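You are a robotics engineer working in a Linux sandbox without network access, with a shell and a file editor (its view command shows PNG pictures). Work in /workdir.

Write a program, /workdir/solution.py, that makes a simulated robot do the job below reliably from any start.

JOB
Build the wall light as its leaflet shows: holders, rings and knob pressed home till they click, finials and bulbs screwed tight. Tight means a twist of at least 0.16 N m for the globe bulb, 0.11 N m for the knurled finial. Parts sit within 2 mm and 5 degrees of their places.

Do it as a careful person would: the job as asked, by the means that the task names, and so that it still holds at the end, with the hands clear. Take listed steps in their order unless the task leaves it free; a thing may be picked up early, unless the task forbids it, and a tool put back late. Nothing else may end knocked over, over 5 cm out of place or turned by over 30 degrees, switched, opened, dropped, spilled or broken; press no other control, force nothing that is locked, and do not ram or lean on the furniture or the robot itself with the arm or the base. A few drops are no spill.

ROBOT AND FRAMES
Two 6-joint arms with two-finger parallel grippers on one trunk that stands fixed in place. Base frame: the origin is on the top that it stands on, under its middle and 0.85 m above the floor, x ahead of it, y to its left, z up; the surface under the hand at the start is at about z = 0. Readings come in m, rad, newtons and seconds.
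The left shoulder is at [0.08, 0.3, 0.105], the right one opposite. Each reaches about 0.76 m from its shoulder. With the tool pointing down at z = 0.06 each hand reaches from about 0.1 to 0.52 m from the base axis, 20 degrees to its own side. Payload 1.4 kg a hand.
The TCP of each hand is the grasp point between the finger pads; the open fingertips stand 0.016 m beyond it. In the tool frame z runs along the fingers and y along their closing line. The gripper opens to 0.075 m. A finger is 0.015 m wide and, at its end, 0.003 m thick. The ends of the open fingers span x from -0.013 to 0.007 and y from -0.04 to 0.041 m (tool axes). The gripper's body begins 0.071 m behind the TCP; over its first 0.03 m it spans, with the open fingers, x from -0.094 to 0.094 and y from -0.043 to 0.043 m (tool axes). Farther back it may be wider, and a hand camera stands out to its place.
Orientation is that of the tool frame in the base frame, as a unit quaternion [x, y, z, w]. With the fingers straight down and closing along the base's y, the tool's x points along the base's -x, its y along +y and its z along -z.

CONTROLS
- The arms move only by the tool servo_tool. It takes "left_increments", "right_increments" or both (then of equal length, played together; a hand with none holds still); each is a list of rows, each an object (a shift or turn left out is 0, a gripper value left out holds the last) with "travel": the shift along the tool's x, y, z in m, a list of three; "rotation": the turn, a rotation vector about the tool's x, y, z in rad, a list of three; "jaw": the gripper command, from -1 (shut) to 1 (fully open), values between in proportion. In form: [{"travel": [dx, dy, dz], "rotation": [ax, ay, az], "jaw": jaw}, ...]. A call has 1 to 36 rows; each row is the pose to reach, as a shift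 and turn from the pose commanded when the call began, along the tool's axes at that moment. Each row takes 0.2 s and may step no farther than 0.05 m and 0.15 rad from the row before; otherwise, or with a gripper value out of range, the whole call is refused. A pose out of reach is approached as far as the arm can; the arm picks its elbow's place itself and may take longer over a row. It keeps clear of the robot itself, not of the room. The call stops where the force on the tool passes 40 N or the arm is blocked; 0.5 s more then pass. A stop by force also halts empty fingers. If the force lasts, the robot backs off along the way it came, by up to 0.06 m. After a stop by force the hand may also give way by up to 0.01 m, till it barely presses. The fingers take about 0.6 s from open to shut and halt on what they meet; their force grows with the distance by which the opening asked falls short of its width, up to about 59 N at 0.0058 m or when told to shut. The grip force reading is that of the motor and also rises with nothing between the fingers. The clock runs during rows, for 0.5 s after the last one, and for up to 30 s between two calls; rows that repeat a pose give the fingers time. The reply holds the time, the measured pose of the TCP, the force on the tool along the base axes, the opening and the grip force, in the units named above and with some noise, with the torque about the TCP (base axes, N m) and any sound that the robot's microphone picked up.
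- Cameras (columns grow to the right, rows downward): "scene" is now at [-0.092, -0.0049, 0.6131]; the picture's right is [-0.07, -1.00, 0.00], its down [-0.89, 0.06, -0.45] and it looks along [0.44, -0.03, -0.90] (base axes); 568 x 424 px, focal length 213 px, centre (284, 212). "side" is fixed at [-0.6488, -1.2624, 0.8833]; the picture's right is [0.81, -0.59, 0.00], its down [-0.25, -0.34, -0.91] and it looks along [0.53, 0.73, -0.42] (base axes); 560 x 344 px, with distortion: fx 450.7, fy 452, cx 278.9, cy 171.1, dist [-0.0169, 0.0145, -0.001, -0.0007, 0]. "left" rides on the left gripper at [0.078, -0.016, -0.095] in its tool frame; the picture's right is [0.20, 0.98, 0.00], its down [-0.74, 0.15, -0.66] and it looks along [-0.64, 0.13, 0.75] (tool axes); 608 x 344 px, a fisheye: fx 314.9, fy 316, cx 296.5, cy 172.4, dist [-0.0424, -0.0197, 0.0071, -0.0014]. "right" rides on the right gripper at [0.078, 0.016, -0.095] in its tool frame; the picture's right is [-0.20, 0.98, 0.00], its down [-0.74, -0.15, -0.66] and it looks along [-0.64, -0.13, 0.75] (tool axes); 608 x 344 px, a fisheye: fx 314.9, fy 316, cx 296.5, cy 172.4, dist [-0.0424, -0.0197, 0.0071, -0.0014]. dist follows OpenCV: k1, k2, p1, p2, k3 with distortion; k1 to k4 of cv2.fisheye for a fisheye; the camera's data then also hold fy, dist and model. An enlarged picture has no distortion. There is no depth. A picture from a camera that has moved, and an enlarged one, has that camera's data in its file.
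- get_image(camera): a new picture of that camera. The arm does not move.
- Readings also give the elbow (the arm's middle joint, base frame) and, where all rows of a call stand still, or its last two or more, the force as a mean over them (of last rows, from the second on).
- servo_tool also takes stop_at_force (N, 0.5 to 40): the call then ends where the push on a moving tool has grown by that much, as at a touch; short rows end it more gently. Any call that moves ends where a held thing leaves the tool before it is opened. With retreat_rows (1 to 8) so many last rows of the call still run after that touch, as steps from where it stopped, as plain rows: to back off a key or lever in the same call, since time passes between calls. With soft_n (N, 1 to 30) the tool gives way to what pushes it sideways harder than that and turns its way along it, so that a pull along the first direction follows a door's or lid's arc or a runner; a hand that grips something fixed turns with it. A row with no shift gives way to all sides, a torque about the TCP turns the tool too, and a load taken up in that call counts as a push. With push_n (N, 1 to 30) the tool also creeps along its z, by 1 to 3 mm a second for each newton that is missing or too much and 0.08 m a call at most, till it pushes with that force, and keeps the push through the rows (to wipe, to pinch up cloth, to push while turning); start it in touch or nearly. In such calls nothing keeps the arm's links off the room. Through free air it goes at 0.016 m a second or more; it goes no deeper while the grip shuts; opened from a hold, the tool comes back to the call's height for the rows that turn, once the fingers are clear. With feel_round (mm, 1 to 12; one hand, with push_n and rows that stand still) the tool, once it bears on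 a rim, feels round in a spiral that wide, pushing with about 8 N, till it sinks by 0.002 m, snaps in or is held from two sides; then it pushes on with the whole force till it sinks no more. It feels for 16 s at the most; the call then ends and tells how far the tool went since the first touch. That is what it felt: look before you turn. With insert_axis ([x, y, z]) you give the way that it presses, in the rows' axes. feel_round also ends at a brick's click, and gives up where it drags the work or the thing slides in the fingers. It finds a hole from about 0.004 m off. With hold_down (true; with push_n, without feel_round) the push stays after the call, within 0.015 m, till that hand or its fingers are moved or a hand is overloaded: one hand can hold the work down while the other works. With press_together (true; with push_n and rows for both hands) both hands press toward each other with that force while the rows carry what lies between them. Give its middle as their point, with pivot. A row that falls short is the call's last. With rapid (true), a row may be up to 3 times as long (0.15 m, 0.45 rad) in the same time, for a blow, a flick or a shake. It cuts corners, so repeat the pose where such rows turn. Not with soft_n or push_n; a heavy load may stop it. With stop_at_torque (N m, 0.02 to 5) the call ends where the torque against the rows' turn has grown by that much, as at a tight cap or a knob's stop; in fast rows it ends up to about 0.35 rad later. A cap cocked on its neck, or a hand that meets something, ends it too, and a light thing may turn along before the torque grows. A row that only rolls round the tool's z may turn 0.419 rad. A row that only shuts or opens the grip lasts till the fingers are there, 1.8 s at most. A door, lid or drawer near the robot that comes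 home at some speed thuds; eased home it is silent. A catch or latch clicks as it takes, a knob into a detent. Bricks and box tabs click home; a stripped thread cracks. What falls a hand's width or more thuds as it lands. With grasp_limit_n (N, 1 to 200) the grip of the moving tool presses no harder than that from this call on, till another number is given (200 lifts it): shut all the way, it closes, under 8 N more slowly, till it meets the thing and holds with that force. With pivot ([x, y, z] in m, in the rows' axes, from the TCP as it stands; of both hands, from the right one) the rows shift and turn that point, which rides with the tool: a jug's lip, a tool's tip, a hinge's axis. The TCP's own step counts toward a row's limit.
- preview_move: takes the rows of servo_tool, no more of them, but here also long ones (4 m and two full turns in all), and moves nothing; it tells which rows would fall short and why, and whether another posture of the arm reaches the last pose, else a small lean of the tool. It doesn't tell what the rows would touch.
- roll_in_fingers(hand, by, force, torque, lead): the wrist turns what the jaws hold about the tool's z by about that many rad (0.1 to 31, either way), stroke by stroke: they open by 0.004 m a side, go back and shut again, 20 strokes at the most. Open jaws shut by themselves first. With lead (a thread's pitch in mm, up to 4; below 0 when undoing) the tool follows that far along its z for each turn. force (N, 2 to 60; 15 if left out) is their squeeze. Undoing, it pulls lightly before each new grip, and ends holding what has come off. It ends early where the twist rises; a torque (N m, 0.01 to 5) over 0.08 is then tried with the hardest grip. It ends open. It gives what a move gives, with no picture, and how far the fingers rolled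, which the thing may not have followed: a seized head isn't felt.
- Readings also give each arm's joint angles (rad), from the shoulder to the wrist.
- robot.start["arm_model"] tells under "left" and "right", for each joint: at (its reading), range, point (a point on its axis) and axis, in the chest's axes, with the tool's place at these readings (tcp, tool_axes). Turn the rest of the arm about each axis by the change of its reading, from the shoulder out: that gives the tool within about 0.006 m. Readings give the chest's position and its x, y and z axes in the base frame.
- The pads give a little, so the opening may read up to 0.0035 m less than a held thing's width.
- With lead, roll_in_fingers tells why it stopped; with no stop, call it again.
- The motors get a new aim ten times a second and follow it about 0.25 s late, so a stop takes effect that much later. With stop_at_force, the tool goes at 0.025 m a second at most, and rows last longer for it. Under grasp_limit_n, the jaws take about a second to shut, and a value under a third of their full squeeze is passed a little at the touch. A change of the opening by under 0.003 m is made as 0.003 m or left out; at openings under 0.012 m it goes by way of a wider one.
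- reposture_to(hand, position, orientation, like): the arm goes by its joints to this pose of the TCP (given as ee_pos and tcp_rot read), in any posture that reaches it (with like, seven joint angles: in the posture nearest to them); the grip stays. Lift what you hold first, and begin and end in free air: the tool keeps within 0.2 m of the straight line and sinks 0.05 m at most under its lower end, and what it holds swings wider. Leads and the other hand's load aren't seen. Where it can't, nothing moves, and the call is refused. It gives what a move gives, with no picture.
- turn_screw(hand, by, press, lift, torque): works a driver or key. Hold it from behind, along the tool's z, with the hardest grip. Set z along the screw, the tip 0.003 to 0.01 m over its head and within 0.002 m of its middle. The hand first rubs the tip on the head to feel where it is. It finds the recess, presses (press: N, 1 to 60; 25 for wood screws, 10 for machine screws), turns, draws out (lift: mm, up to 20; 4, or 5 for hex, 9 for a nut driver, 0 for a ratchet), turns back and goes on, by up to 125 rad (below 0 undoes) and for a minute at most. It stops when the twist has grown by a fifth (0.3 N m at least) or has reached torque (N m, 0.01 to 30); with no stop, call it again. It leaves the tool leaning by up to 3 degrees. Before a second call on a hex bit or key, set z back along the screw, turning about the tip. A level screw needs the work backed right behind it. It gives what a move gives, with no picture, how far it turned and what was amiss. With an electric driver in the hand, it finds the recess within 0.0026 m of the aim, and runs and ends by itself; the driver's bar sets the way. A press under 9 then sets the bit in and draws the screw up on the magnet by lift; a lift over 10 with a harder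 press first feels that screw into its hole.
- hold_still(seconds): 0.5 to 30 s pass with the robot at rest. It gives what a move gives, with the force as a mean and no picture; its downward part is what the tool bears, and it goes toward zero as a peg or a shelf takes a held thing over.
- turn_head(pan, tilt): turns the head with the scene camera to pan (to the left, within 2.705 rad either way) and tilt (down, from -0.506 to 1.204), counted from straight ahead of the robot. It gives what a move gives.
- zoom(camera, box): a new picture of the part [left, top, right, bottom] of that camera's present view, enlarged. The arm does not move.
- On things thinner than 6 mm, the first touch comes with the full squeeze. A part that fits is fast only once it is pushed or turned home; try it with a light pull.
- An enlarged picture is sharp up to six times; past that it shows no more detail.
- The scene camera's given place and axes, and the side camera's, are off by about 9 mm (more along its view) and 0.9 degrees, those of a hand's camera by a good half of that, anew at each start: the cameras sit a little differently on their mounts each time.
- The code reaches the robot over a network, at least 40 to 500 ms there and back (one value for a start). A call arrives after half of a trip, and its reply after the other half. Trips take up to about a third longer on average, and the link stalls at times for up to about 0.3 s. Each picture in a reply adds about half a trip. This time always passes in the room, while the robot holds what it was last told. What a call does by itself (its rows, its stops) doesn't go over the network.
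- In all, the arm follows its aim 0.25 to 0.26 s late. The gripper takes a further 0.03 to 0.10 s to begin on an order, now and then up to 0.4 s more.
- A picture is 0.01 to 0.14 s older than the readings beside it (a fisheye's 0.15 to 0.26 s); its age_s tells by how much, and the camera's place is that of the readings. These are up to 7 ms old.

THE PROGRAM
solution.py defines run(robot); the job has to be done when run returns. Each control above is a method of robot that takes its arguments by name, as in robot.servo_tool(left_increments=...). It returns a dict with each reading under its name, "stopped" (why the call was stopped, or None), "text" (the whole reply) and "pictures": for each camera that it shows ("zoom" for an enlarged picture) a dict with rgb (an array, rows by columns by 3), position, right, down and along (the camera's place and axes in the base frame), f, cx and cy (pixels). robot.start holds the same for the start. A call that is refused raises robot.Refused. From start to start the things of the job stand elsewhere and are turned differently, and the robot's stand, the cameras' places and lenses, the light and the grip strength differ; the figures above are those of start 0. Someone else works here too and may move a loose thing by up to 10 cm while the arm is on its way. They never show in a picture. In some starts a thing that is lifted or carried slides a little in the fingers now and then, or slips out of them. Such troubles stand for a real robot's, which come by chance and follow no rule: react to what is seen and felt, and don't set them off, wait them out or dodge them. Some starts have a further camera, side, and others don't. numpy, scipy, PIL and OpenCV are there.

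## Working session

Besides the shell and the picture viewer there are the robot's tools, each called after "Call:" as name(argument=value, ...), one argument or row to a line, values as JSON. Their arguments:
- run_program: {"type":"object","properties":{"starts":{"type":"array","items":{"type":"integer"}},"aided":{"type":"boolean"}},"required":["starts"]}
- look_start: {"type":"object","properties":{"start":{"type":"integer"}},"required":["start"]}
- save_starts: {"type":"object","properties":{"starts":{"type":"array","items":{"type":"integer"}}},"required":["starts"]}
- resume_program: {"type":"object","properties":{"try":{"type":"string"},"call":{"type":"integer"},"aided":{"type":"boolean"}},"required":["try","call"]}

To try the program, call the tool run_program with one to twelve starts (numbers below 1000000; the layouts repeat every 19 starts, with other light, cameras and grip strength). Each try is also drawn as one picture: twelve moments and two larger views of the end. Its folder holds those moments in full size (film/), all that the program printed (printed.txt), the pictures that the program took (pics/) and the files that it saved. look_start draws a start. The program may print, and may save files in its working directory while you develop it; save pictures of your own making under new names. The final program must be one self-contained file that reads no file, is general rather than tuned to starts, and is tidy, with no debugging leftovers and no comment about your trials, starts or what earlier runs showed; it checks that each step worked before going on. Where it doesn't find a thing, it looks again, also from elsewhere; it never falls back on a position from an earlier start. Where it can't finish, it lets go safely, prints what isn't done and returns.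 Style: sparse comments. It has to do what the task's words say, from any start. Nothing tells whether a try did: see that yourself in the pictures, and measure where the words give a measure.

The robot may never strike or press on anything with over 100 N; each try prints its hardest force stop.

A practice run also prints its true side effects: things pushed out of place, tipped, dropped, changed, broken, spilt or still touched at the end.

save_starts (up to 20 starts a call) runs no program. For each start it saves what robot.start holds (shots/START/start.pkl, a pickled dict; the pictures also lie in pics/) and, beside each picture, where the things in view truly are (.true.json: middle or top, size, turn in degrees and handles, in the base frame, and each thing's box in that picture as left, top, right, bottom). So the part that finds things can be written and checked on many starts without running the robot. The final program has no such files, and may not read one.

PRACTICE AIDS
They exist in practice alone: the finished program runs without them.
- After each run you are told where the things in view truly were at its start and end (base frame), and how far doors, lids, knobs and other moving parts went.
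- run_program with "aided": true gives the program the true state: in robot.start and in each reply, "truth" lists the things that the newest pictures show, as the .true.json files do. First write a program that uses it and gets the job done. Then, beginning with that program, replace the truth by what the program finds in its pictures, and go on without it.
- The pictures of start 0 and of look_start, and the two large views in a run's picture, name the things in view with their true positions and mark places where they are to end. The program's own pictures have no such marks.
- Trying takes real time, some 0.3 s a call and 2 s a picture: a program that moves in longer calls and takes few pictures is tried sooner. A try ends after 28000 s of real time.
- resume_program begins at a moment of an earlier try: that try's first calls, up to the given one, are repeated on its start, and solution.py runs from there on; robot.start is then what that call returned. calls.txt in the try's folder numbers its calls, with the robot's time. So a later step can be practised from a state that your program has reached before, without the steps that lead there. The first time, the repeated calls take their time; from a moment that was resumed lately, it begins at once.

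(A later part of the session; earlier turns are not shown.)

```bash
cd /workdir; cat src/c_parts.py src/d_arm.py src/e_space.py
```

```text
# ------------------------------------------------------------------- parts

MM = 0.001
SEATS, STUDS, SHAFT = [(x, 0.013) for x in (-0.08, 0.0, 0.08)], [(x, 0.013) for x in (-0.04, 0.04)], (0.0, -0.033)
TRAY_FLOOR, SEAT_FLOOR, BOX_TOP, STUD_TOP = 0.005, 0.0185, 0.037, 0.053


def mm(*v):
    return np.array(v, float) * MM


def board_shape():
    s = Shape().block(mm(-135, -50, 2), mm(135, 50, 14)).block(mm(-133, -48, 0), mm(133, 48, 16))
    for e in (-75, -45, -15, 15, 45, 75):
        out, up = 0.002 * math.cos(e * RAD), 0.002 * math.sin(e * RAD)
        s.oblong(0.133 + out, 0.048 + out, (0.014 if e > 0 else 0.002) + up, -GREEN, trim=0.006,
                 between=((e - 15) * RAD, (e + 15) * RAD))
    s.oblong(0.116, 0.024, BOX_TOP, BLUE, 0.013).oblong(0.113, 0.021, BOX_TOP, -BLUE, 0.013)
    s.oblong(0.116, 0.024, 0.016, BLUE, 0.013)
    for y in (-9.5, 35.5):
        s.block(mm(-116, y - 1.5, 0), mm(116, y + 1.5, 37))
    for x in (-114.5, 114.5):
        s.block(mm(x - 1.5, -11, 0), mm(x + 1.5, 37, 37))
    for at in SEATS:
        s.circle(0.0161, 0.028, -GREY, at).circle(0.0131, 0.028, GREY, at).tube(0.0131, 0.0161, 0, 0.028, at)
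        s.circle(0.0078, SEAT_FLOOR, WARM, at, 32).circle(0.0051, SEAT_FLOOR, -WARM, at, 24)
    return s.circle(0.0136, 0.018, GREEN, SHAFT)


def finger_shape(gap):
    s = Shape()
    for k in (-1, 1):
        p = lambda x, y, z: (x * MM, k * (y * MM + gap / 2), z * MM)
        s.line(p(6, 2.94, 12.8), p(5.9, 7.63, -13.2), -k * EY, -GREY, 0.0011)
        s.line(p(5.9, 7.63, -13.2), p(5.9, 19.2, -40.8), -k * EY, -GREY, 0.0011)
        s.line(p(6, -0.28, 12.8), p(4.7, 2.16, -40.8), k * EY, -GREY, 0.0013, k * EY)
        s.line(p(5, -0.28, 13.8), p(-7.3, -0.41, 10.9), k * EY, -GREY, 0.0011, -k * EY)
        s.line(p(-7.3, -0.41, 10.9), p(-49.5, 2.42, -30.8), k * EY, -GREY, 0.002, -k * EY)
        s.line(p(6, 0.2, 13.8), p(6, 2.4, 13.8), -EZ, -GREY, 0.0003)
    return s


def finger_hulls(gap):
    """The corners of convex pieces that cover the fingers."""
    levels = [(15, -9, -1.2, 3.8), (-13, -33, -0.2, 8.6), (-60, -80, 1.5, 29)]
    return [np.array([(x * MM, k * (y * MM + gap / 2), z * MM) for z, back, inner, outer in levels[i:i + 2]
                      for x in (back, 6.5) for y in (inner, outer)]) for i in (0, 1) for k in (-1, 1)]


class Kind:
    """A round part: z runs up its axis from its foot; drums (r, low, high) bound it; it is gripped at grip."""

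    def __init__(self, name, count, tint, shape, drums, grip, width, bore=0.0, lies=(), squeeze=25):
        self.name, self.count, self.tint, self.shape, self.squeeze = name, count, tint, shape, squeeze
        self.drums, self.grip, self.width, self.bore, self.lies = mm(*drums), grip * MM, width * MM, bore * MM, lies
        self.radius, self.height = self.drums[:, 0].max(), self.drums[:, 2].max()
        self.middle = self.grip if name in ('bulb', 'finial') else self.height / 2
        around = np.array([heading(a) for a in np.arange(16) * math.pi / 8])
        self.rim = np.concatenate([r * around + EZ * z for r, low, high in self.drums for z in (low, high)])
        self.flesh = ((self.radius + self.bore) / 2 * around + EZ * self.height * 0.7 if bore else
                      np.concatenate([0.4 * r * around[::4] + EZ * (low + s * (high - low))
                                      for r, low, high in self.drums for s in (0.3, 0.7) if r > 0.5 * self.radius]))

    def resting(self, xy, floor, tilt=0.0, yaw=0.0):
        """Its pose on a floor, with its middle over xy."""
        T = along_axis(heading(yaw) * math.sin(tilt) + EZ * math.cos(tilt), (*xy, 0)) @ shift(z=-self.middle)
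        return shift(z=floor - apply(T, self.rim)[:, 2].min()) @ T

    def centre(self, T):
        return apply(T, EZ * self.middle)

    def spread(self, T, side, up, turn, tilt):
        """Twists for a shift, a turn about the vertical and a tilt, all about its middle."""
        return adjoint(inv(T) @ pose(p=self.centre(T))) * vec(side, side, up, tilt, tilt, turn)


def bulb_shape():
    a = np.linspace(-1.03, math.pi / 2, 12)
    s = Shape().outline(mm((7.9, 17), (12.3, 29.4)), BLUE).outline(np.c_[0.024 * np.cos(a), 0.05 + 0.024 * np.sin(a)], BLUE)
    s.circle(0.0079, 0.017, ANY, n=30, side=1).outline(mm((0, 1), (7.7, 1), (7.7, 17)), ANY, step=0.0028)
    return s.ball(0.0238, 0.05).tube(0, 0.0079, 0.001, 0.03)


def plate_shape():
    s = Shape().oblong(0.12, 0.028, 0.016, ANY).block(mm(-120, -28, 0), mm(120, 28, 16))
    for x in (-0.08, 0, 0.08):
        s.circle(0.0131, 0.016, ANY, (x, 0), 60)
    return s.circle(0.0032, 0.016, ANY, (-0.04, 0), 16).circle(0.0032, 0.016, ANY, (0.04, 0), 16)


HOLDER = Kind('holder', 3, 'white', Shape().outline(mm((0, 0), (10.8, 0), (12.5, 1.7), (12.5, 50.6), (0, 50.6)), BLUE)
              .circle(0.0088, 0.0497, -BLUE, n=36, face=1).tube(0, 0.0125, 0.0017, 0.0497),
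              [(12.5, 0, 50.6)], 38, 25, lies=(90,))
FINIAL = Kind('finial', 2, 'brass', Shape().outline(mm((0, 0), (6.9, 0), (6.9, 11), (4.9, 11), (4.9, 19), (8.9, 20),
                                                       (8.9, 30), (7, 32), (0, 32)), WARM, step=0.0008)
              .tube(0, 0.0069, 0, 0.011).tube(0, 0.0049, 0, 0.032).tube(0, 0.0089, 0.02, 0.03),
              [(7, 0, 11), (5, 11, 19), (9, 19, 32)], 25, 18, lies=(86,))
ROSETTE = Kind('rosette', 3, 'brass', Shape().outline(mm((0, 0), (21.95, 0), (21.95, 8.7), (19.1, 11.9), (0, 11.9)), WARM)
               .circle(0.02195, 0.0087, ANY, n=80, side=1).circle(0.0131, 0.0119, ANY, n=60, face=1)
               .tube(0.0131, 0.02195, 0, 0.0087), [(22, 0, 12)], 5.5, 44, bore=13.1)
SHADE = Kind('shade', 3, 'amber', Shape().outline(mm((0, 0), (25, 0), (29, 13.2), (0, 13.2)), ORANGE)
             .circle(0.0132, 0, -ORANGE, n=60, side=-1).circle(0.0132, 0.002, -ORANGE, n=60, side=1),
             [(26, 0, 7), (29, 7, 14)], 11, 58, bore=13.2, squeeze=14)
RING = Kind('ring', 3, 'black', Shape().outline(mm((0, 0), (16.85, 0), (16.85, 15.8), (0, 15.8)), -GREY)
            .circle(0.0128, 0.0158, ANY, n=60, face=1).circle(0.01685, 0.0158, ANY, n=70, side=1)
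            .tube(0.0128, 0.01685, 0, 0.0158), [(17, 0, 16)], 10, 34, bore=12.8)
BULB = Kind('bulb', 3, 'white', bulb_shape(), [(8, 0, 17), (11, 17, 28), (18, 29, 66), (22.5, 41.5, 58.5), (24, 49, 51),
                                               (9, 60, 73)], 50, 48, lies=(71, 90), squeeze=14)
KNOB = Kind('knob', 1, 'black', Shape().outline(mm((0, 0), (10, 0), (10, 16), (0, 16)), -GREY, step=0.0008)
            .tube(0, 0.01, 0, 0.016), [(10, 0, 16)], 10, 20, lies=(90,))
PLATE = Kind('plate', 1, None, plate_shape(), [(28, 0, 16)], 10, 56)
CUP = Kind('cup', 3, 'green', Shape().circle(0.0118, 0.0153, GREY, n=60, side=1).circle(0.0089, 0.0153, -GREY, n=50)
           .tube(0.0089, 0.0118, 0, 0.0153), [(12, 0, 15.5)], 10, 24, bore=8.9)
PLATE.rim = mm(*[(x, y, z) for x in range(-120, 121, 15) for y in (-28, 28) for z in (0, 16)])
ROUND_KINDS = HOLDER, FINIAL, ROSETTE, SHADE, RING, BULB, KNOB
BOARD = board_shape()


def tint_share(view, kind, T):
    uv = view.project(apply(T, kind.flesh))
    ij = uv[view.usable(uv)].round().astype(int)
    return view.tint(kind.tint)[ij[:, 1], ij[:, 0]].mean() if len(ij) else 0.0


def slide(view, shape, T, reach):
    """The best edge score of a shape near T, and the picture shift that gives it."""
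    trace = Trace(view, shape, inv(view.T) @ T, clip=False)
    pick = np.linspace(0, len(trace.uv) - 1, 70).astype(int)
    ways = np.round(np.arctan2(trace.normal[pick, 1], trace.normal[pick, 0]) / (math.pi / 8)).astype(int) % 16
    n, (w, h) = int(reach / 2) + 1, view.size.astype(int) // 2
    total = np.zeros((2 * n + 1, 2 * n + 1), np.int32)
    for (u, v), way, cue in zip(((trace.uv[pick] + 1) / 2).astype(int) - n, ways, trace.cues[pick]):
        patch = view.response(cue, 2)[way, max(v, 0):max(0, v + 2 * n + 1), max(u, 0):max(0, u + 2 * n + 1)]
        total[max(-v, 0):max(-v, 0) + patch.shape[0], max(-u, 0):max(-u, 0) + patch.shape[1]] += patch
    v, u = np.unravel_index(cv2.blur(total, (2, 2)).argmax(), total.shape)
    return total[v, u] / (255 * len(pick)), 2 * vec(u - n - 0.5, v - n - 0.5)


def rest_fit(view, kind, T, side=0.002, cover=None, tries=300):
    """The fit of a part that rests near T, with a score that also counts its colour."""
    lying = T[2, 2] < 0.9
    tilt = (0.15 if kind is BULB else 0.06) if lying else 0.05 if kind is BULB else 0.004
    turn = 0.15 if lying else 0.03 if kind is PLATE else 1e-4
    fit = find(view, kind.shape, T, kind.spread(T, side, 0.002, turn, tilt), cover, tries, best=2)
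    if fit:
        fit.score = fit.quality * (min(1, 0.3 + 1.2 * tint_share(view, kind, fit.T)) if kind.tint else 1)
    return fit


def spot(view, kind, floor, allowed, least=0.4):
    """Fits of the parts of a kind in a view; floor(xy) is the height they rest on, allowed(xy) where they may be."""
    px = view.f / norm(view.on_level(view.size / 2, 0.01) - view.T[:3, 3])
    small = view.layers.setdefault('small', view.reduced(max(1, int(px / 1250))))
    px *= small.f / view.f
    grid = np.stack(np.meshgrid(*(np.arange(0, n, 4) for n in small.size)), -1)
    region = allowed(small.on_level(grid, min(kind.radius, kind.middle))[..., :2]) & (small.rays(grid) @ small.T[2, :3] < 0)
    mask = small.tint(kind.tint) & (small.blocked == 0)
    mask = (mask * cv2.resize(region.astype(np.uint8), mask.shape[::-1], interpolation=cv2.INTER_NEAREST)).astype(np.float32)
    size = px * max(kind.radius, 0.4 * kind.height if kind is not BULB else 0)
    turns = 8 if kind is KNOB else 16
    postures = [(0, 0)] + [(t * RAD, k * 2 * math.pi / turns) for t in kind.lies for k in range(turns)]
    found = []
    for _ in range(9):
        density = cv2.blur(cv2.blur(mask, (int(1.6 * size) | 1,) * 2), (int(size) | 1,) * 2)
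        _, peak, _, uv = cv2.minMaxLoc(density)
        if peak < 0.1:
            break

        def placed(uv, tilt, yaw):
            height = kind.centre(kind.resting((0, 0), 0, tilt, yaw))[2]
            level = floor(small.on_level(uv, height + 0.003)[:2])
            return kind.resting(small.on_level(uv, height + level)[:2], level, tilt, yaw)

        trials = [(*slide(small, kind.shape, placed(uv, *p), 0.7 * size + 4), p) for p in postures]
        trials = [t for t in sorted(trials, key=lambda t: -t[0])[:3] if t[0] > 0.3]
        fits = [rest_fit(small, kind, placed(uv + move, *p)) for _, move, p in trials]
        fit = max(filter(None, fits), key=lambda f: f.score, default=None)
        cv2.circle(mask, uv, int(0.9 * size), 0, -1)
        if fit and fit.score > least and allowed(kind.centre(fit.T)[:2]):
            outline = cv2.convexHull(small.project(apply(fit.T, kind.rim)).astype(np.int32))
            cv2.fillConvexPoly(mask, outline, 0)
            cv2.polylines(mask, [outline], True, 0, 5)
            found.append(fit)
    return found


def plan_match(view, channels, z, patches, yaws, best=3):
    """Poses at which a pattern of (channel, worth, x, y, half x, half y) patches best matches the bench seen from above."""
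    cell = 0.004
    xs, ys = np.arange(-0.1, 0.66, cell), np.arange(-0.8, 0.95, cell)
    uv = view.project(np.stack(np.meshgrid(xs, ys, [z], indexing='ij'), -1)[:, :, 0])
    maps = [np.where(view.usable(uv), sample(c.astype(np.float32), uv), np.float32(0.4)) for c in channels]
    offsets = np.stack(np.meshgrid(*[np.arange(-42, 43) * cell] * 2, indexing='ij'), -1)
    found = []
    for yaw in yaws:
        local, kernels = offsets @ rot(EZ * yaw)[:2, :2], np.zeros((len(maps), 85, 85), np.float32)
        for channel, worth, x, y, half_x, half_y in patches:
            inside = (abs(local - (x, y)) <= (half_x, half_y)).all(-1)
            kernels[channel] += worth * inside / inside.sum()
        score = sum(cv2.filter2D(m, -1, k) for m, k in zip(maps, kernels))[45:-45]
        _, value, _, (j, i) = cv2.minMaxLoc(score)
        found.append((value, shift(xs[i + 45], ys[j]) @ spin(yaw)))
    return [T for _, T in sorted(found, key=lambda f: -f[0])[:best]]


def board_guesses(view):
    bare = view.tint('wood') | view.tint('green')
    channels = bare, view.tint('white'), ~(bare | view.tint('white') | view.tint('black'))
    patches = [(0, -1, 0, 0, 0.133, 0.048), (1, 1, 0, 0.013, 0.115, 0.022), (2, 1, 0, -0.033, 0.13, 0.014),
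               (2, 0.25, 0.126, 0, 0.007, 0.046), (2, 0.25, -0.126, 0, 0.007, 0.046),
               (0, 0.3, 0, -0.068, 0.13, 0.01), (0, 0.3, 0, 0.068, 0.13, 0.01)]
    return plan_match(view, channels, 0.022, patches, np.arange(0, 360, 6) * RAD, 6)


def plate_guesses(view):
    channels = ~(view.tint('wood') | view.tint('green')) | view.tint('white'), view.tint('black') | view.tint('green')
    patches = [(0, 1, 0, 0, 0.118, 0.026), (0, -0.3, 0, 0.046, 0.12, 0.008), (0, -0.3, 0, -0.046, 0.12, 0.008),
               (1, -1, 0, 0, 0.118, 0.026)] + [(1, 0.4, x, 0, 0.009, 0.009) for x in (-0.08, 0, 0.08)]
    return plan_match(view, channels, 0.02, patches, np.arange(0, 180, 5) * RAD)


# -------------------------------------------------------------------- arms

class Trouble(Exception):
    pass


def fisheye_pixel(lens, d):
    r = math.hypot(d[0], d[1]) + 1e-9
    a = math.atan2(r, d[2])
    a *= 1 + sum(k * a ** (2 * i + 2) for i, k in enumerate(lens['dist']))
    return vec(lens['f'] * a * d[0] / r + lens['cx'], lens['fy'] * a * d[1] / r + lens['cy'])


class Arm:
    """Moves one arm in true coordinates; its reading errors are learnt with its own camera."""
    PLAY = vec(2.6, 0.7, 0.5, 0.7, 0.8, 1.2) * 1e-3
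    DRAG = vec(4, 6, 7.5, 5, 7, 6) * 1e-3
    STIFF = vec(80, 80, 80, 40, 10, 10)
    # joint offsets, sag per N m, the mount's twist and the camera's twist
    USUAL = np.r_[np.zeros(6), 0, 6e-4, 1.5e-3, 4.5e-3, 0.011, 0, 0, 0, -0.004, 0, -0.014, 0, np.zeros(6)]
    DOUBT = np.r_[0.012, 0.012, 0.016, 0.05, 0.035, 0.04, 1e-6, 4e-4, 1.5e-3, 2e-3, 3e-3, 1e-6,
                  0.015, 0.011, 0.005, 0.007, 0.009, 0.01, 0.004, 0.004, 0.006, 0.006, 0.006, 0.004]

    def __init__(self, robot, name):
        self.robot, self.name = robot, name
        self.chain = Chain(robot.start['arm_model'][name], vec(*robot.start['chest position']))
        self.lens = robot.start['pictures'][name]
        self.q, self.slack, self.held, self.gap, self.limit = None, np.zeros(6), None, 0.075, None
        self.note(robot.start)
        self.command = self.chain.fk(self.q)
        self.plain_eye = inv(self.command) @ camera_pose(self.lens)
        self.sights, self.cov = [], np.diag(self.DOUBT ** 2)
        self.adopt(self.USUAL.copy())

    def adopt(self, x):
        self.x = x
        self.mount = pose(p=self.chain.base) @ twist(x[12:18]) @ pose(p=-self.chain.base)
        self.unmount, self.eye = inv(self.mount), twist(x[18:]) @ self.plain_eye

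    def note(self, reply):
        get = lambda key: reply[f'{self.name}_{key}']
        q = self.chain.ik(pose(Rotation.from_quat(get('tcp_rot')).as_matrix(), get('ee_pos')))
        self.moved_to(vec(*get('joint angles'))[self.chain.used] if q is None else q)
        self.reply, self.opening = reply, get('opening')
        self.force, self.torque = vec(*get('ft_force')), vec(*get('ft_torque'))

    def moved_to(self, q):
        if self.q is not None:
            self.slack = np.clip(self.slack + (q - self.q) / (self.PLAY + 0.001), -1, 1)
        self.q = q

    def bent(self, q, slack=0.0):
        return q + self.x[:6] + self.x[6:12] * self.chain.weight(q) - self.PLAY * slack

    def pose_at(self, q, slack=0.0):
        return self.mount @ self.chain.fk(self.bent(q, slack))

    @property
    def tool(self):
        return self.pose_at(self.q, self.slack)

    def solve(self, T, margin=0.03):
        """The joint readings at which the tool is truly at T, or None."""
        q = self.chain.ik(self.unmount @ T)
        if q is None or self.chain.margin(q - self.x[:6]) < margin - 0.02:
            return None
        q = q - self.x[:6]
        q = q - self.x[6:12] * self.chain.weight(q)
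        return q if self.chain.margin(q) >= margin else None

    def sensitivity(self, q, slack=0.0):
        """The camera's pose and its twist, about the origin, for each number of the model."""
        points, axes, T = self.chain.axes(self.bent(q, slack))
        joints = adjoint(self.mount) @ np.c_[np.cross(points, axes), axes].T
        T = self.mount @ T
        return T @ self.eye, np.c_[joints, joints * self.chain.weight(q),
                                   adjoint(self.mount @ pose(p=self.chain.base)), adjoint(T)]

    def learn(self, fit, T=None):
        """Refits the model with one more sight of a thing at T, or of the fingers."""
        floor = vec(4, 4, 4, 30, 20, 15) * 1e-4 if T is not None else vec(4, 2, 5, 20, 20, 20) * 1e-4
        weight = np.linalg.inv(4 * np.linalg.inv(fit.info + np.eye(6)) + np.diag(floor ** 2))
        self.sights.append((fit.view.q, fit.view.slack, fit.C, T, weight))
        for _ in range(3):
            H, b = np.diag(self.DOUBT ** -2.0), (self.USUAL - self.x) / self.DOUBT ** 2
            for q, slack, C, T, weight in self.sights:
                if T is None:
                    error, A = untwist(self.eye @ C), np.eye(6, 24, 18)
                else:
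                    camera, A = self.sensitivity(q, slack)
                    error, A = untwist(inv(T) @ camera @ C), adjoint(inv(T)) @ A
                H, b = H + A.T @ weight @ A, b - A.T @ weight @ error
            self.cov = np.linalg.inv(H)
            self.adopt(self.x + self.cov @ b)

    def look(self, point, radius):
        """An enlarged picture of the ball round point, with the fingers masked."""
        d = apply(inv(self.tool @ self.eye), point)
        centre = np.clip(fisheye_pixel(self.lens, d), (12, 4), (596, 340))
        half = min(max(self.lens['f'] * math.atan(radius / norm(d)), 50), 210)
        size = np.minimum((half, 0.6 * half), np.minimum(centre, vec(608, 344) - centre))
        box = [int(round(v)) for v in np.r_[centre - size, centre + size]]
        view = View(self.robot.zoom(camera=self.name, box=box)['pictures']['zoom'])
        q = self.chain.ik(view.told @ inv(self.plain_eye))
        if q is not None:
            self.moved_to(q)
        view.q, view.slack = self.q, self.slack
        view.T, A = self.sensitivity(self.q, self.slack)
        repeat = adjoint(self.tool) * vec(4, 4, 4, 15, 15, 15) * 1e-4
        view.cov = A @ self.cov @ A.T + repeat @ repeat.T
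        for corners in finger_hulls(self.opening):
            uv = view.pixels(apply(inv(self.eye), corners))
            cv2.fillConvexPoly(view.blocked, cv2.convexHull(uv.clip(-4000, 4000).astype(np.int32)), 1)
        return view

    def play(self, poses, gap=None, **options):
        """Plays commanded poses, given as the arm reads them; tells why it stopped, if it did."""
        if gap is not None:
            self.gap = min(max(gap, 0.0), 0.075)
        for first in range(0, len(poses), 36):
            rows = []
            for T in poses[first:first + 36]:
                v = untwist(inv(self.command) @ T)
                rows.append({'travel': v[:3].tolist(), 'rotation': v[3:].tolist()})
                if gap is not None:
                    rows[-1]['jaw'] = self.gap / 0.0375 - 1
            reply = self.robot.servo_tool(**{self.name + '_increments': rows}, **options)
            self.command = poses[first + len(rows) - 1]
            self.note(reply)
            if reply['stopped']:
                self.command = self.chain.fk(self.q)
                return reply['stopped']
        return None

    def follow(self, path, pace=0.035, rest=1, **options):
        """Runs through joint waypoints, easing in and out."""
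        path = [self.chain.ik(self.command)] + list(path)
        fine = [a + (b - a) * s for a, b in zip(path, path[1:])
                for s in np.linspace(0, 1, 3 + int(abs(b - a).max() / 0.02))[1:]]
        poses = [self.command] + [self.chain.fk(q) for q in fine]
        steps = [max(norm(B[:3, 3] - A[:3, 3]) / pace, norm(rot_of(A, B)) / 0.13) for A, B in zip(poses, poses[1:])]
        done = np.r_[0, np.cumsum(steps)] + 1e-9 * np.arange(len(poses))
        count = math.ceil(done[-1] + min(1.2, done[-1]))
        widths = np.minimum(1, 0.4 * np.minimum(np.arange(count) + 1, np.arange(count, 0, -1)) + 0.1)
        widths = np.r_[widths[:count // 2], np.ones(max(0, math.ceil(done[-1] - widths.sum()))), widths[count // 2:]]
        joints = np.array([path[0]] + fine)
        marks = np.cumsum(widths) / widths.sum() * done[-1]
        rows = [self.chain.fk([np.interp(m, done, column) for column in joints.T]) for m in marks]
        if len(fine) > 1 and abs(path[-1] - path[-2]).max() > 0.03:
            self.slack = np.where(abs(path[-1] - path[-2]) > 0.03, np.sign(path[-1] - path[-2]), self.slack)
        return self.play(rows + [rows[-1]] * rest, **options)


# --------------------------------------------------------------- clearance

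def solid(T, half, round_xy=0.0, round_all=0.0, weight=1.0):
    """A rounded box; the gap to it counts weight times, so that floors may be neared."""
    return np.r_[T[:3, :3].ravel(), T[:3, 3], half, round_xy, round_all, weight]


def slab(T, low, high, weight=1.0):
    return solid(T @ pose(p=(vec(*low) + high) / 2), (vec(*high) - low) / 2, weight=weight)


def drum(T, r, low, high, weight=1.0):
    return solid(T @ shift(z=(low + high) / 2), (0, 0, (high - low) / 2), r, weight=weight)


def rod(a, b, r):
    return solid(along_axis(b - a + 1e-9, (a + b) / 2), (0, 0, norm(b - a) / 2), 0, r)


def finger_points():
    points = []
    for z in (15.5, 12, 8, 3, -4, -13, -22, -33, -46, -60):
        back = np.interp(z, (-60, -45, 15.5), (-94, -62, -10))
        thick = np.interp(z, (-60, -41, -13, 13), (27, 19.5, 7.8, 3.2))
        for x in np.linspace(back, 6.5, 4 + int((6.5 - back) / 20)):
            points += [(x, 0, z), (x, thick, z)]
    return mm(*points)


FINGER = finger_points()
HAND = mm(*[(x, y, -86, 15) for x in (-80, -56, -32, -8) for y in (-29, 0, 29)],
          *[(-44, 0, z, 36) for z in (-122, -150, -178)], *[(x, 0, -122 + 0.1 * x, 15) for x in (5, 25, 45, 65)],
          (88, -14, -112, 19), (88, 14, -112, 19))


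class Space:
    """Solids to keep clear of."""
    FAR = 0.04

    def __init__(self, solids):
        s = np.array(solids, np.float32)
        self.turn, self.centre, self.half = s[:, :9].reshape(-1, 3, 3), s[:, 9:12], s[:, 12:15]
        self.round_xy, self.round_all, self.weight = s[:, 15:].T
        size = self.half + self.round_all[:, None] + np.outer(self.round_xy, (1, 1, 0))
        size = (abs(self.turn) @ size[..., None])[..., 0] + self.FAR
        self.low, self.high = self.centre - size, self.centre + size

    def gap(self, balls):
        """The least gap to any of these balls (x, y, z, radius), up to FAR."""
        p, r = balls[:, :3].astype(np.float32), balls[:, 3:].astype(np.float32)
        near = np.flatnonzero(((p + r).max(0) > self.low).all(1) & ((p - r).min(0) < self.high).all(1))
        if not len(near):
            return self.FAR
        d = abs((p - self.centre[near, None]) @ self.turn[near]) - self.half[near, None]
        x, y, z = d[..., 0], d[..., 1], d[..., 2]
        flat = np.hypot(np.maximum(x, 0), np.maximum(y, 0)) + np.minimum(np.maximum(x, y), 0) - self.round_xy[near, None]
        d = np.hypot(np.maximum(flat, 0), np.maximum(z, 0)) + np.minimum(np.maximum(flat, z), 0) - r.T
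        return min(self.FAR, float(((d.min(1) - self.round_all[near]) * self.weight[near]).min()))

    def hand_gap(self, arm, q, opening, load=None):
        """The gap round the arm at q, with load's balls (in the tool's frame) in its fingers."""
        shoulder, elbow, wrist, centre, T = arm.chain.frames(q + arm.x[:6])
        T, links = arm.mount @ T, apply(arm.mount, [shoulder, elbow, wrist, centre])
        tips = FINGER + (0, opening / 2, 0)
        tips = np.c_[np.r_[tips, tips * (1, -1, 1)], np.zeros(2 * len(tips))]
        balls = np.r_[HAND, tips] if load is None else np.r_[HAND, tips, load]
        balls[:, :3] = apply(T, balls[:, :3])
        upper = links[1] - links[0]
        d = balls[:, :3] - links[0]
        d -= np.outer(np.clip(d @ upper / (upper @ upper), 0, 1), upper)
        own = (np.linalg.norm(d, axis=1) - balls[:, 3]).min() - 0.04
        fore = [np.r_[links[2] + s * (links[1] - links[2]), 0.04] for s in (0, 0.3, 0.6)]
        return min(own, self.gap(balls[len(HAND):]), self.gap(np.r_[balls[:len(HAND)], fore]))


def arm_solids(arm):
    shoulder, elbow, wrist, centre, T = arm.chain.frames(arm.q + arm.x[:6])
    p, T = apply(arm.mount, [shoulder, elbow, wrist, centre]), arm.mount @ T
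    return [rod(a, b, 0.045) for a, b in zip(p, p[1:])] + [
        slab(T, mm(-94, -62, -170), mm(8, 62, -45)), slab(T, mm(-62, -58, -45), mm(8, 58, 16)),
        slab(T, mm(0, -35, -135), mm(107, 35, -93))]


def tucked(waist):
    return vec(waist, -0.1, 1.55, 1.3, math.pi / 2, 0)


def route(arm, space, goal, opening, load=None, margin=0.02):
    """Joint waypoints from where the arm is to goal, or None."""
    start, levers = arm.q, vec(0.4, 0.45, 0.35, 0.24, 0.2, 0.12)
    length = lambda a, b: norm((a - b) * levers)
    ends = [(q, min(margin, space.hand_gap(arm, q, opening, load)) - 0.001) for q in (start, goal)]
    known = {}

    def clear(a, b):
        key = a.tobytes(), b.tobytes()
        if key not in known:
            steps = np.linspace(0, 1, 2 + int(length(a, b) / 0.008))
            known[key] = all(
                space.hand_gap(arm, q, opening, load) >= min(margin, *(g + 0.2 * length(q, e) for e, g in ends))
                for q in (a + s * (b - a) for s in np.r_[steps[::7], steps]))
        return known[key]

    def exits(q):
        T = arm.pose_at(q)
        lifts = [arm.solve(S) for h in (0.03, 0.07) for S in (shift(z=h) @ T, T @ shift(z=-h))]
        raised = [q - vec(0, a, b, 0, 0, 0) for a, b in ((0.12, 0), (0.28, 0), (0, 0.2), (0.15, 0.3))]
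        return [q] + [v for v in lifts + raised + [tucked(q[0])] if arm.chain.margin(v) > 0.02]

    rng = np.random.default_rng(0)
    outs, ins = exits(start), exits(goal)
    middles = [tucked((start[0] + goal[0]) / 2) + rng.normal(size=6) * (0.3, 0.3, 0.3, 0.3, 0.4, 0.7) for _ in range(8)]
    paths = [[start, a, b, goal] for a in outs for b in ins]
    detours = [[start, a, m, b, goal] for m in middles if arm.chain.margin(m) > 0.05 for a in outs for b in ins]
    for group in (paths, detours):
        for path in sorted(group, key=lambda p: sum(length(a, b) + 0.01 * (a is not b) for a, b in zip(p, p[1:]))):
            if all(a is b or clear(a, b) for a, b in zip(path, path[1:])):
                return [b for a, b in zip(path, path[1:]) if a is not b]
    return None
```

```bash
cd /workdir; cat dv.py dev_base.py exp.py t_spot.py show.py; ls runs pics tmp start0 start0/pics
```

```text
# offline helpers
import glob,pickle,sys,os,time
for _f in sorted(glob.glob('/workdir/src/[a-g]_*.py')): exec(open(_f).read())
from PIL import Image
np.set_printoptions(precision=4,suppress=True,linewidth=200)
def recs(d,tag=None):
    out=[pickle.load(open(f,'rb')) for f in sorted(glob.glob(d+'/rec*.pkl'))]
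    return [p for p in out if tag is None or p['tag']==tag]
def draw(view,shape,C,k=2,img=None,col=(0,255,255)):
    im=cv2.resize(view.rgb,None,fx=k,fy=k,interpolation=cv2.INTER_CUBIC) if img is None else img
    for u in Trace(view,shape,C).uv: cv2.circle(im,tuple(np.round(((u+.5)*k-.5)*8).astype(int)),7,col,-1,cv2.LINE_AA,3)
    return im
def tile(ims,out,cols=2):
    h=max(i.shape[0] for i in ims);w=max(i.shape[1] for i in ims)
    M=np.zeros((h*((len(ims)+cols-1)//cols),w*cols,3),np.uint8)
    for k,i in enumerate(ims): M[k//cols*h:k//cols*h+i.shape[0],k%cols*w:k%cols*w+i.shape[1]]=i
    Image.fromarray(M).save(out)
def gn(view,shape,C,sched=(10,6,4,3,2,2),prior=None):
    for reach in sched:
        tr=Trace(view,shape,C); o,g=tr.search(reach); J=tr.slopes(C); w0=np.clip(g/0.1,0,1)*(g>0.03); d=np.zeros(6)
        for it in range(4):
            w=w0/(1+((o-J@d)/(reach*0.35))**2)
            d=np.linalg.solve(J.T@(J*w[:,None])+np.diag([1e3]*3+[30]*3),J.T@(w*o))
        C=C@twist(d)
    return C,np.mean((np.abs(o-J@d)<1)&(g>0.03))
import json
def truth_of(s):
    th={}
    for f in glob.glob(f'/workdir/shots/{s%19}/pics/*.true.json'):
        for t in json.load(open(f))['things']: th[(t['name'],tuple(t['centre']))]=t
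    return list(th.values())
# early experiment helpers (appended after src/a_geom.py)
import pickle, time
LOG=open('log.txt','w')
def P(*a): print(*a,file=LOG,flush=True)
np.set_printoptions(precision=4,suppress=True,linewidth=200)
def cam_pose(p): 
    R=np.c_[p['right'],p['down'],p['along']]; u,_,v=np.linalg.svd(R)
    return pose(u@v,p['position'])
def fish(p,d):
    r=math.hypot(d[0],d[1]); th=math.atan2(r,d[2]); k=p['dist']
    s=th*(1+k[0]*th**2+k[1]*th**4+k[2]*th**6+k[3]*th**8)/max(r,1e-9)
    return p['f']*s*d[0]+p['cx'],p['fy']*s*d[1]+p['cy']
class Arm:
    def __init__(s,robot,name):
        s.robot,s.name=robot,name
        st=robot.start
        s.chain=Chain(st['arm_model'][name],vec(*st['chest position']))
        s.take(st); s.cmd=s.read.copy(); s.lens=st['pictures'][name]
        s.eye=inv(s.read)@cam_pose(s.lens)
    def take(s,r):
        s.r=r
        s.q=np.array(r[s.name+'_joint angles'])[s.chain.used]
        s.read=pose(Rotation.from_quat(r[s.name+'_tcp_rot']).as_matrix(),r[s.name+'_ee_pos'])
    def play(s,poses,jaw=None,**k):
        for i in range(0,len(poses),36):
            rows=[]
            for T in poses[i:i+36]:
                v=untwist(inv(s.cmd)@T); row={'travel':v[:3].tolist(),'rotation':v[3:].tolist()}
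                if jaw is not None: row['jaw']=jaw
                rows.append(row)
            r=s.robot.servo_tool(**{s.name+'_increments':rows},**k)
            s.take(r); s.cmd=poses[min(i+35,len(poses)-1)].copy()
            if r['stopped']:
                P('STOP',r['stopped']); s.cmd=s.read.copy(); break
        return r
    def line(s,T,step=0.03,**k):
        v=untwist(inv(s.cmd)@T); n=max(1,math.ceil(max(norm(v[:3])/step,norm(v[3:])/0.14)))
        return s.play([blend(s.cmd,T,(i+1)/n) for i in range(n)],**k)
    def go(s,T,**k):
        q0,q1=s.chain.ik(s.cmd),s.chain.ik(T)
        assert s.chain.margin(q1)>0,(q1,T)
        fine=[s.chain.fk(q0+(q1-q0)*t) for t in np.linspace(0,1,200)]
        out=[];last=s.cmd
        for i,F in enumerate(fine):
            v=untwist(inv(last)@F)
            if norm(v[:3])>0.035 or norm(v[3:])>0.12 or i==199: out.append(F); last=F
        return s.play(out,**k)
    def zoom(s,point,half,tag=''):
        C=s.read@s.eye; d=apply(inv(C),point); u,v=fish(s.lens,d)
        h=half/norm(d)*315
        u=min(max(u,3),605); v=min(max(v,2),342)
        hu=min(h,u,608-u); hv=min(h*0.7,v,344-v)
        return snap(s.robot,s.name,[u-hu,v-hv,u+hu,v+hv],tag,s)
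REC=[]
def snap(robot,cam,box,tag='',arm=None):
    r=robot.zoom(camera=cam,box=[int(round(b)) for b in box]) if box else robot.get_image(camera=cam)
    p=dict(list(r['pictures'].values())[0]); p.update(cam=cam,tag=tag,box=box,truth=r.get('truth'))
    if arm: p.update(q=arm.q,read=arm.read,cmd=arm.cmd,opening=arm.r[arm.name+'_opening'],r={k:v for k,v in arm.r.items() if k not in('truth','text','pictures')})
    REC.append(p); pickle.dump(p,open('rec%03d.pkl'%(len(REC)-1),'wb'))
    return p
def truth(robot,name): return [t for t in robot.start['truth'] if t['name']==name]
def tiles(robot,sc,y0,cols,tag,arms):
    C=cam_pose(sc)
    for j in cols:
        for x0,x1 in ((0.0,0.27),(0.23,0.5)):
            ya,yb=y0-0.55+j*0.275-0.02,y0-0.55+(j+1)*0.275+0.02
            d=apply(inv(C),[(x,y,0.01) for x in(x0,x1) for y in(ya,yb)]); uv=sc['f']*d[:,:2]/d[:,2:]+(sc['cx'],sc['cy'])
            lo=np.clip(uv.min(0),0,(560,416)); hi=np.clip(uv.max(0),8,(568,424))
            p=snap(robot,'scene',[*lo,*hi],tag,arms[0])
def run(robot):
    L,R=Arm(robot,'left'),Arm(robot,'right')
    sc=robot.start['pictures']['scene']
    y0=truth(robot,'cover plate')[0]['centre'][1]-0.29
    park=lambda A,j:A.go(A.chain.fk(vec(j,-0.1,1.55,1.3,math.pi/2,0)))
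    for A in (L,R): park(A,A.q[0])
    park(R,-1.3); park(L,1.3)
    tiles(robot,sc,y0,(2,3),'surveyA',(L,R))
    park(L,-1.6)
    tiles(robot,sc,y0,(0,1,2),'surveyB',(L,R))
    for A in (L,R):
        park(A,0.6)
        for j in (-0.7,0.1,1):
            A.play([A.cmd]*2,jaw=j); snap(robot,A.name,[160,70,430,240],'fingers',A)
        park(A,-1.3)
    if not CALIB: return
    b=truth(robot,'light backboard')[0]; c=vec(*b['centre'])
    rng=np.random.default_rng(1)
    hull=np.array([(x,y,z) for x,z in((.006,.016),(-.094,-.06),(.1,-.1)) for y in(-.06,.06)])
    def safe(A,q):
        pts=apply(A.chain.fk(q),hull)
        return (pts[:,2]>np.where(pts[:,0]>0.43,0.26,0.12)).all() and pts[:,0].max()<0.52 and pts[:,0].min()>0.03 and np.linalg.norm((pts-A.chain.base)[:,:2],axis=1).min()>0.1
    for A in (L,R):
        n=0; park(A,0)
        for tries in range(60000):
            q=rng.uniform([-1.0,-0.5,0.4,-0.3,0.5,-1.95],[1.5,1.3,2.4,1.48,2.65,1.95]); T=A.chain.fk(q)
            d=apply(inv(T@A.eye),c); u,v=fish(A.lens,d)
            if not(170<u<430 and 20<v<105 and d[2]>0 and norm(d)<0.42 and (T@A.eye)[2,3]>0.6*norm(d)): continue
            if not all(safe(A,A.q+(q-A.q)*t) for t in np.linspace(0.1,1,10)): continue
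            A.go(T); A.zoom(c,0.13,'board'); n+=1
            if n>=(36 if A is L else 16): break
        park(A,A.q[0]); park(A,-1.3)
exec(open('dv.py').read())
for s in range(19):
    v=View(pickle.load(open(f'shots/{s}/start.pkl','rb'))['pictures']['scene']); v.wood=v.wood_colour(); t=time.time()
    g=board_guesses(v); b=[t for t in truth_of(s) if t['name']=='light backboard'][0]
    p=plate_guesses(v); pl=[t for t in truth_of(s) if t['name']=='cover plate'][0]
    print(s,[(int(norm(T[:2,3]-b['centre'][:2])*1e3),int(wrap(math.atan2(T[1,0],T[0,0])-b['yaw']*RAD)/RAD)) for T in g[:4]],[int(norm(T[:2,3]-pl['centre'][:2])*1e3) for T in p],'%.2f'%(time.time()-t))
import json,glob,sys
for s in range(19):
    th={}
    for f in glob.glob(f'shots/{s}/pics/*.true.json'):
        for t in json.load(open(f))['things']:
            th[(t['name'],tuple(t['centre']))]=t
    print('--',s,[f.split('_')[-1][:-4] for f in glob.glob(f'shots/{s}/pics/*.png')])
    by={}
    for (n,c),t in sorted(th.items()):
        by.setdefault(n,[]).append('(%d,%d,%d y%d t%d)'%(c[0]*1000,c[1]*1000,c[2]*1000,t['yaw'],t['tilt']))
    print('; '.join(n.split()[-1]+' '+''.join(v) for n,v in by.items()))
pics:

runs:
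002_start0
003_start0
004_start0
005_start0
006_start0
006_start19
006_start2
007_start0
008_start0
008_start12
008_start15
008_start17
008_start2
008_start5
008_start9

start0:
pics

start0/pics:
000_left.json
000_left.png
000_right.json
000_right.png
000_scene.json
000_scene.png
000_side.json
000_side.png

tmp:
D.pkl
F.pkl
V7.pkl
a.png
all0.png
all1.png
b.png
bf.pkl
bf2.pkl
bf8.pkl
fing.pkl
```

View /workdir/start0/pics/000_scene.png

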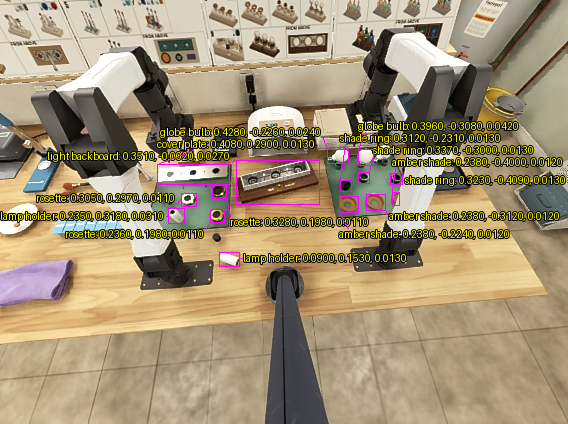

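```bash
cd /workdir; python3 show.py | cut -c1-700; ls runs/007_start0 | head -80; ls runs/008_start5 | head -30
```

```text
-- 0 ['scene', 'left', 'right', 'side']
shade (238,-400,12 y-90 t0)(238,-312,12 y-90 t0)(238,-224,12 y-90 t0); plate (408,290,13 y-90 t0); bulb (396,-308,42 y-90 t0)(428,-226,24 y28 t71); holder (90,153,13 y66 t90)(158,361,13 y125 t90)(235,318,31 y-90 t0); backboard (351,-2,27 y-78 t0); rosette (236,198,11 y-114 t0)(305,297,11 y105 t0)(328,198,11 y145 t0); ring (312,-231,13 y-163 t0)(323,-409,13 y26 t0)(337,-300,13 y-175 t0)
-- 1 ['scene', 'left', 'right', 'side']
shade (238,-100,12 y-90 t0)(238,-12,12 y-90 t0)(238,76,12 y-90 t0); plate (408,590,13 y-90 t0); bulb (418,-12,30 y14 t94)(421,88,25 y95 t74); holder (60,608,13 y-165 t90)(136,461,13 y-38 t90)(175,675,12 y-175 t90); backboard (291,291,27 y20 t0); rosette (293,651,11 y57 t0)(305,505,11 y-90 t0)(305,583,11 y-90 t0); ring (304,69,13 y-25 t0)(313,-106,13 y127 t0)(318,-4,13 y-90 t0)
-- 2 ['scene', 'left', 'right', 'side']
shade (235,-298,12 y-90 t0)(235,-210,12 y-90 t0)(235,-122,12 y-90 t0); plate (408,390,13 y-90 t0); bulb (424,-232,24 y0 t71)(429,-147,25 y-22 t72); holder (133,402,12 y-39 t90)(144,504,13 y-127 t90)(228,416,18 y-167 t90); backboard (273,103,27 y-51 t0); rosette (289,380,11 y10 t0)(305,305,11 y-90 t0)(305,461,11 y-90 t0); ring (300,-260,13 y-143 t0)(300,-174,13 y8 t0)(327,-98,13 y94 t0)
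-- 3 ['scene', 'left', 'right', 'side']
shade (238,-100,12 y-90 t0)(238,-12,12 y-90 t0)(238,76,12 y-90 t0); plate (408,590,13 y-90 t0); bulb (396,-8,42 y-90 t0)(397,102,30 y79 t91); holder (105,454,12 y166 t90)(118,500,12 y39 t90)(234,490,17 y-49 t90); backboard (278,305,27 y25 t0); rosette (238,616,11 y-106 t0)(305,583,11 y-90 t0)(305,661,11 y-90 t0); ring (318,76,13 y-90 t0)(329,-28,13 y74 t0)(340,27,13 y88 t0)
-- 4 ['scene', 'left', 'right', 'side']
shade (238,-100,12 y-90 t0)(238,-12,12 y-90 t0)(238,76,12 y-90 t0); plate (408,590,13 y-90 t0); bulb (354,49,24 y160 t71)(365,111,24 y-166 t70); holder (95,599,13 y-38 t90)(114,481,13 y-175 t90)(180,448,13 y-75 t90); backboard (294,285,27 y158 t0); rosette (305,505,11 y-90 t0)(305,583,11 y-90 t0)(305,661,11 y-90 t0); ring (309,-93,13 y-135 t0)(318,76,13 y-90 t0)(324,10,13 y-96 t0)
-- 5 ['scene', 'left', 'right', 'side']
shade (238,-200,12 y-90 t0)(238,-112,12 y-90 t0)(238,-24,12 y-90 t0); plate (408,490,13 y-90 t0); bulb (396,-108,42 y-90 t0)(396,-24,42 y-90 t0); holder (88,527,13 y-116 t90)(128,390,13 y-80 t90)(149,496,13 y176 t90); backboard (344,200,27 y-97 t0); rosette (273,575,11 y-16 t0)(305,405,11 y-90 t0)(305,483,11 y-90 t0); ring (318,-184,13 y-90 t0)(318,-24,13 y-90 t0)(333,-79,13 y8 t0)
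-- 6 ['scene', 'left', 'right', 'side']
shade (238,-100,12 y-90 t0)(238,-12,12 y-90 t0)(238,76,12 y-90 t0); plate (408,590,13 y-90 t0); bulb (395,100,30 y-44 t91)(421,23,24 y92 t71); holder (96,481,13 y56 t90)(139,641,13 y-126 t90)(155,712,13 y-87 t90); backboard (289,291,27 y8 t0); rosette (305,505,11 y-90 t0)(305,583,11 y-90 t0)(305,661,11 y-90 t0); ring (318,-84,13 y-90 t0)(332,-31,13 y104 t0)(332,25,13 y109 t0)
-- 7 ['scene', 'left', 'right', 'side']
shade (236,-88,12 y-92 t0)(239,0,12 y-92 t0)(241,88,12 y-92 t0); plate (408,590,13 y-90 t0); bulb (397,-1,42 y-92 t0)(429,74,24 y22 t71); holder (118,468,13 y164 t90)(125,602,13 y94 t90)(225,549,18 y52 t90); backboard (309,286,27 y-147 t0); rosette (278,485,11 y-133 t0)(305,583,11 y-90 t0)(338,660,11 y176 t0); ring (316,-75,13 y-92 t0)(319,5,13 y-92 t0)(321,85,13 y-92 t0)
-- 8 ['scene', 'left', 'right', 'side']
shade (238,-100,12 y-90 t0)(238,-12,12 y-90 t0)(238,76,12 y-90 t0); plate (408,590,13 y-90 t0); bulb (396,-8,42 y-90 t0)(396,76,42 y-90 t0); holder (59,606,13 y114 t90)(88,456,13 y165 t90)(225,542,18 y-171 t90); backboard (266,301,27 y123 t0); rosette (272,660,11 y154 t0)(305,505,11 y-90 t0)(305,583,11 y-90 t0); ring (318,-84,13 y-90 t0)(318,76,13 y-90 t0)(329,-32,13 y-6 t0)
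-- 9 ['scene', 'left', 'right', 'side']
shade (238,-200,12 y-90 t0)(238,-112,12 y-90 t0)(238,-24,12 y-90 t0); plate (408,490,13 y-90 t0); bulb (396,-108,42 y-90 t0)(452,115,20 y-104 t70); holder (82,476,13 y117 t90)(143,552,13 y112 t90)(218,498,17 y-11 t90); backboard (309,199,27 y12 t0); rosette (296,480,11 y35 t0)(305,405,11 y-90 t0)(305,561,11 y-90 t0); ring (302,0,13 y112 t0)(318,-184,13 y-90 t0)(331,-126,13 y44 t0)
-- 10 ['scene', 'left', 'right', 'side']
shade (238,-100,12 y-90 t0)(238,76,12 y-90 t0)(257,-11,12 y93 t0); plate (408,590,13 y-90 t0); bulb (396,-8,42 y-90 t0)(440,107,23 y63 t65); holder (124,533,13 y-54 t90)(148,458,13 y-126 t90)(177,632,13 y89 t90); backboard (319,288,27 y-92 t0); rosette (305,505,11 y-90 t0)(305,583,11 y-90 t0)(323,679,11 y16 t0); ring (318,-84,13 y-90 t0)(318,-4,13 y-90 t0)(325,66,13 y-43 t0)
-- 11 ['scene', 'left', 'right', 'side']
shade (238,-200,12 y-90 t0)(238,-24,12 y-90 t0)(243,-125,12 y-5 t0); plate (408,490,13 y-90 t0); bulb (377,-2,28 y-86 t87)(396,-108,42 y-90 t0); holder (77,599,13 y-41 t90)(106,531,13 y-166 t90)(235,518,31 y-90 t0); backboard (283,189,27 y37 t0); rosette (305,405,11 y-90 t0)(305,483,11 y-90 t0)(305,561,11 y-90 t0); ring (311,-118,13 y96 t0)(318,-184,13 y-90 t0)(318,-24,13 y-90 t0)
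-- 12 ['scene', 'left', 'right', 'side']
shade (238,-100,12 y-90 t0)(238,-12,12 y-90 t0)(238,76,12 y-90 t0); plate (408,590,13 y-90 t0); bulb (356,83,25 y146 t73)(423,-17,27 y77 t83); holder (73,531,13 y-28 t90)(174,561,12 y163 t90)(242,635,17 y57 t90); backboard (292,292,27 y54 t0); rosette (259,684,11 y-149 t0)(295,593,11 y-65 t0)(305,505,11 y-90 t0); ring (306,18,13 y9 t0)(316,77,13 y-88 t0)(323,-70,13 y147 t0)
-- 13 ['scene', 'left', 'right', 'side']
shade (238,-200,12 y-90 t0)(238,-112,12 y-90 t0)(238,-24,12 y-90 t0); plate (408,490,13 y-90 t0); bulb (396,-24,42 y-90 t0)(426,-112,24 y61 t71); holder (96,455,12 y166 t90)(137,550,13 y-144 t90)(230,573,18 y-51 t90); backboard (274,208,27 y159 t0); rosette (235,475,11 y-160 t0)(305,405,11 y-90 t0)(305,483,11 y-90 t0); ring (308,-91,13 y-10 t0)(310,-32,13 y-31 t0)(318,-184,13 y-90 t0)
-- 14 ['scene', 'left', 'right', 'side']
shade (245,-84,12 y-87 t0)(249,-172,12 y-87 t0)(253,-5,12 y10 t0); plate (408,490,13 y-90 t0); bulb (403,-73,42 y-87 t0)(412,37,24 y121 t71); holder (138,474,13 y100 t90)(147,547,13 y12 t90)(150,392,13 y-55 t90); backboard (309,187,27 y149 t0); rosette (292,408,11 y-168 t0)(305,561,11 y-90 t0)(317,486,11 y-63 t0); ring (317,-84,13 y-14 t0)(318,-157,13 y-135 t0)(321,7,13 y-87 t0)
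-- 15 ['scene', 'left', 'right', 'side']
shade (241,-156,12 y-88 t0)(245,-244,12 y-88 t0)(249,-332,12 y-88 t0); plate (408,340,13 y-90 t0); bulb (399,-149,42 y-88 t0)(403,-233,42 y-88 t0); holder (113,482,12 y-27 t90)(178,205,13 y-78 t90)(235,308,31 y-90 t0); backboard (310,53,27 y-8 t0); rosette (241,380,11 y59 t0)(280,249,11 y179 t0)(322,346,11 y104 t0); ring (330,-134,13 y32 t0)(345,-322,13 y137 t0)(345,-201,13 y-90 t0)
-- 16 ['scene', 'left', 'right', 'side']
shade (238,-100,12 y-90 t0)(238,-12,12 y-90 t0)(238,76,12 y-90 t0); plate (408,590,13 y-90 t0); bulb (396,76,42 y-90 t0)(434,-35,24 y-95 t69); holder (85,642,13 y18 t90)(103,478,13 y-54 t90)(135,550,13 y-156 t90); backboard (348,301,27 y-89 t0); rosette (304,486,11 y-48 t0)(305,583,11 y-90 t0)(321,688,11 y-47 t0); ring (317,100,13 y-45 t0)(331,-56,13 y39 t0)(336,11,13 y-12 t0)
-- 17 ['scene', 'left', 'right', 'side']
shade (238,-300,12 y-90 t0)(238,-212,12 y-90 t0)(238,-124,12 y-90 t0); plate (408,390,13 y-90 t0); bulb (396,-124,42 y-90 t0)(437,-221,24 y3 t67); holder (78,516,13 y8 t90)(82,436,12 y152 t90)(138,283,12 y-18 t90); backboard (308,86,27 y-60 t0); rosette (240,431,11 y117 t0)(326,290,11 y142 t0)(332,443,11 y-4 t0); ring (301,-190,13 y167 t0)(312,-309,13 y23 t0)(326,-133,13 y71 t0)
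-- 18 ['scene', 'left', 'right', 'side']
shade (237,-76,12 y-92 t0)(240,12,12 y-92 t0)(243,100,12 y-92 t0); plate (408,590,13 y-90 t0); bulb (398,11,42 y-92 t0)(401,95,42 y-92 t0); holder (69,669,13 y110 t90)(99,530,13 y52 t90)(166,593,13 y-95 t90); backboard (286,313,27 y-156 t0); rosette (305,505,11 y-90 t0)(305,583,11 y-90 t0)(305,661,11 y-90 t0); ring (306,-46,13 y-156 t0)(320,122,13 y-80 t0)(336,39,13 y116 t0)
calls.txt
film
film.png
log.txt
pics
printed.txt
rec000.pkl
rec001.pkl
rec002.pkl
rec003.pkl
rec004.pkl
rec005.pkl
rec006.pkl
rec007.pkl
rec008.pkl
rec009.pkl
rec010.pkl
rec011.pkl
rec012.pkl
rec013.pkl
rec014.pkl
rec015.pkl
rec016.pkl
rec017.pkl
rec018.pkl
rec019.pkl
rec020.pkl
rec021.pkl
rec022.pkl
rec023.pkl
rec024.pkl
rec025.pkl
rec026.pkl
rec027.pkl
rec028.pkl
rec029.pkl
rec030.pkl
rec031.pkl
rec032.pkl
rec033.pkl
rec034.pkl
rec035.pkl
rec036.pkl
solution.py
calls.txt
film
film.png
log.txt
pics
printed.txt
rec000.pkl
rec001.pkl
rec002.pkl
rec003.pkl
rec004.pkl
rec005.pkl
rec006.pkl
rec007.pkl
rec008.pkl
rec009.pkl
rec010.pkl
rec011.pkl
rec012.pkl
rec013.pkl
rec014.pkl
rec015.pkl
rec016.pkl
rec017.pkl
rec018.pkl
rec019.pkl
rec020.pkl
rec021.pkl
rec022.pkl
rec023.pkl
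```

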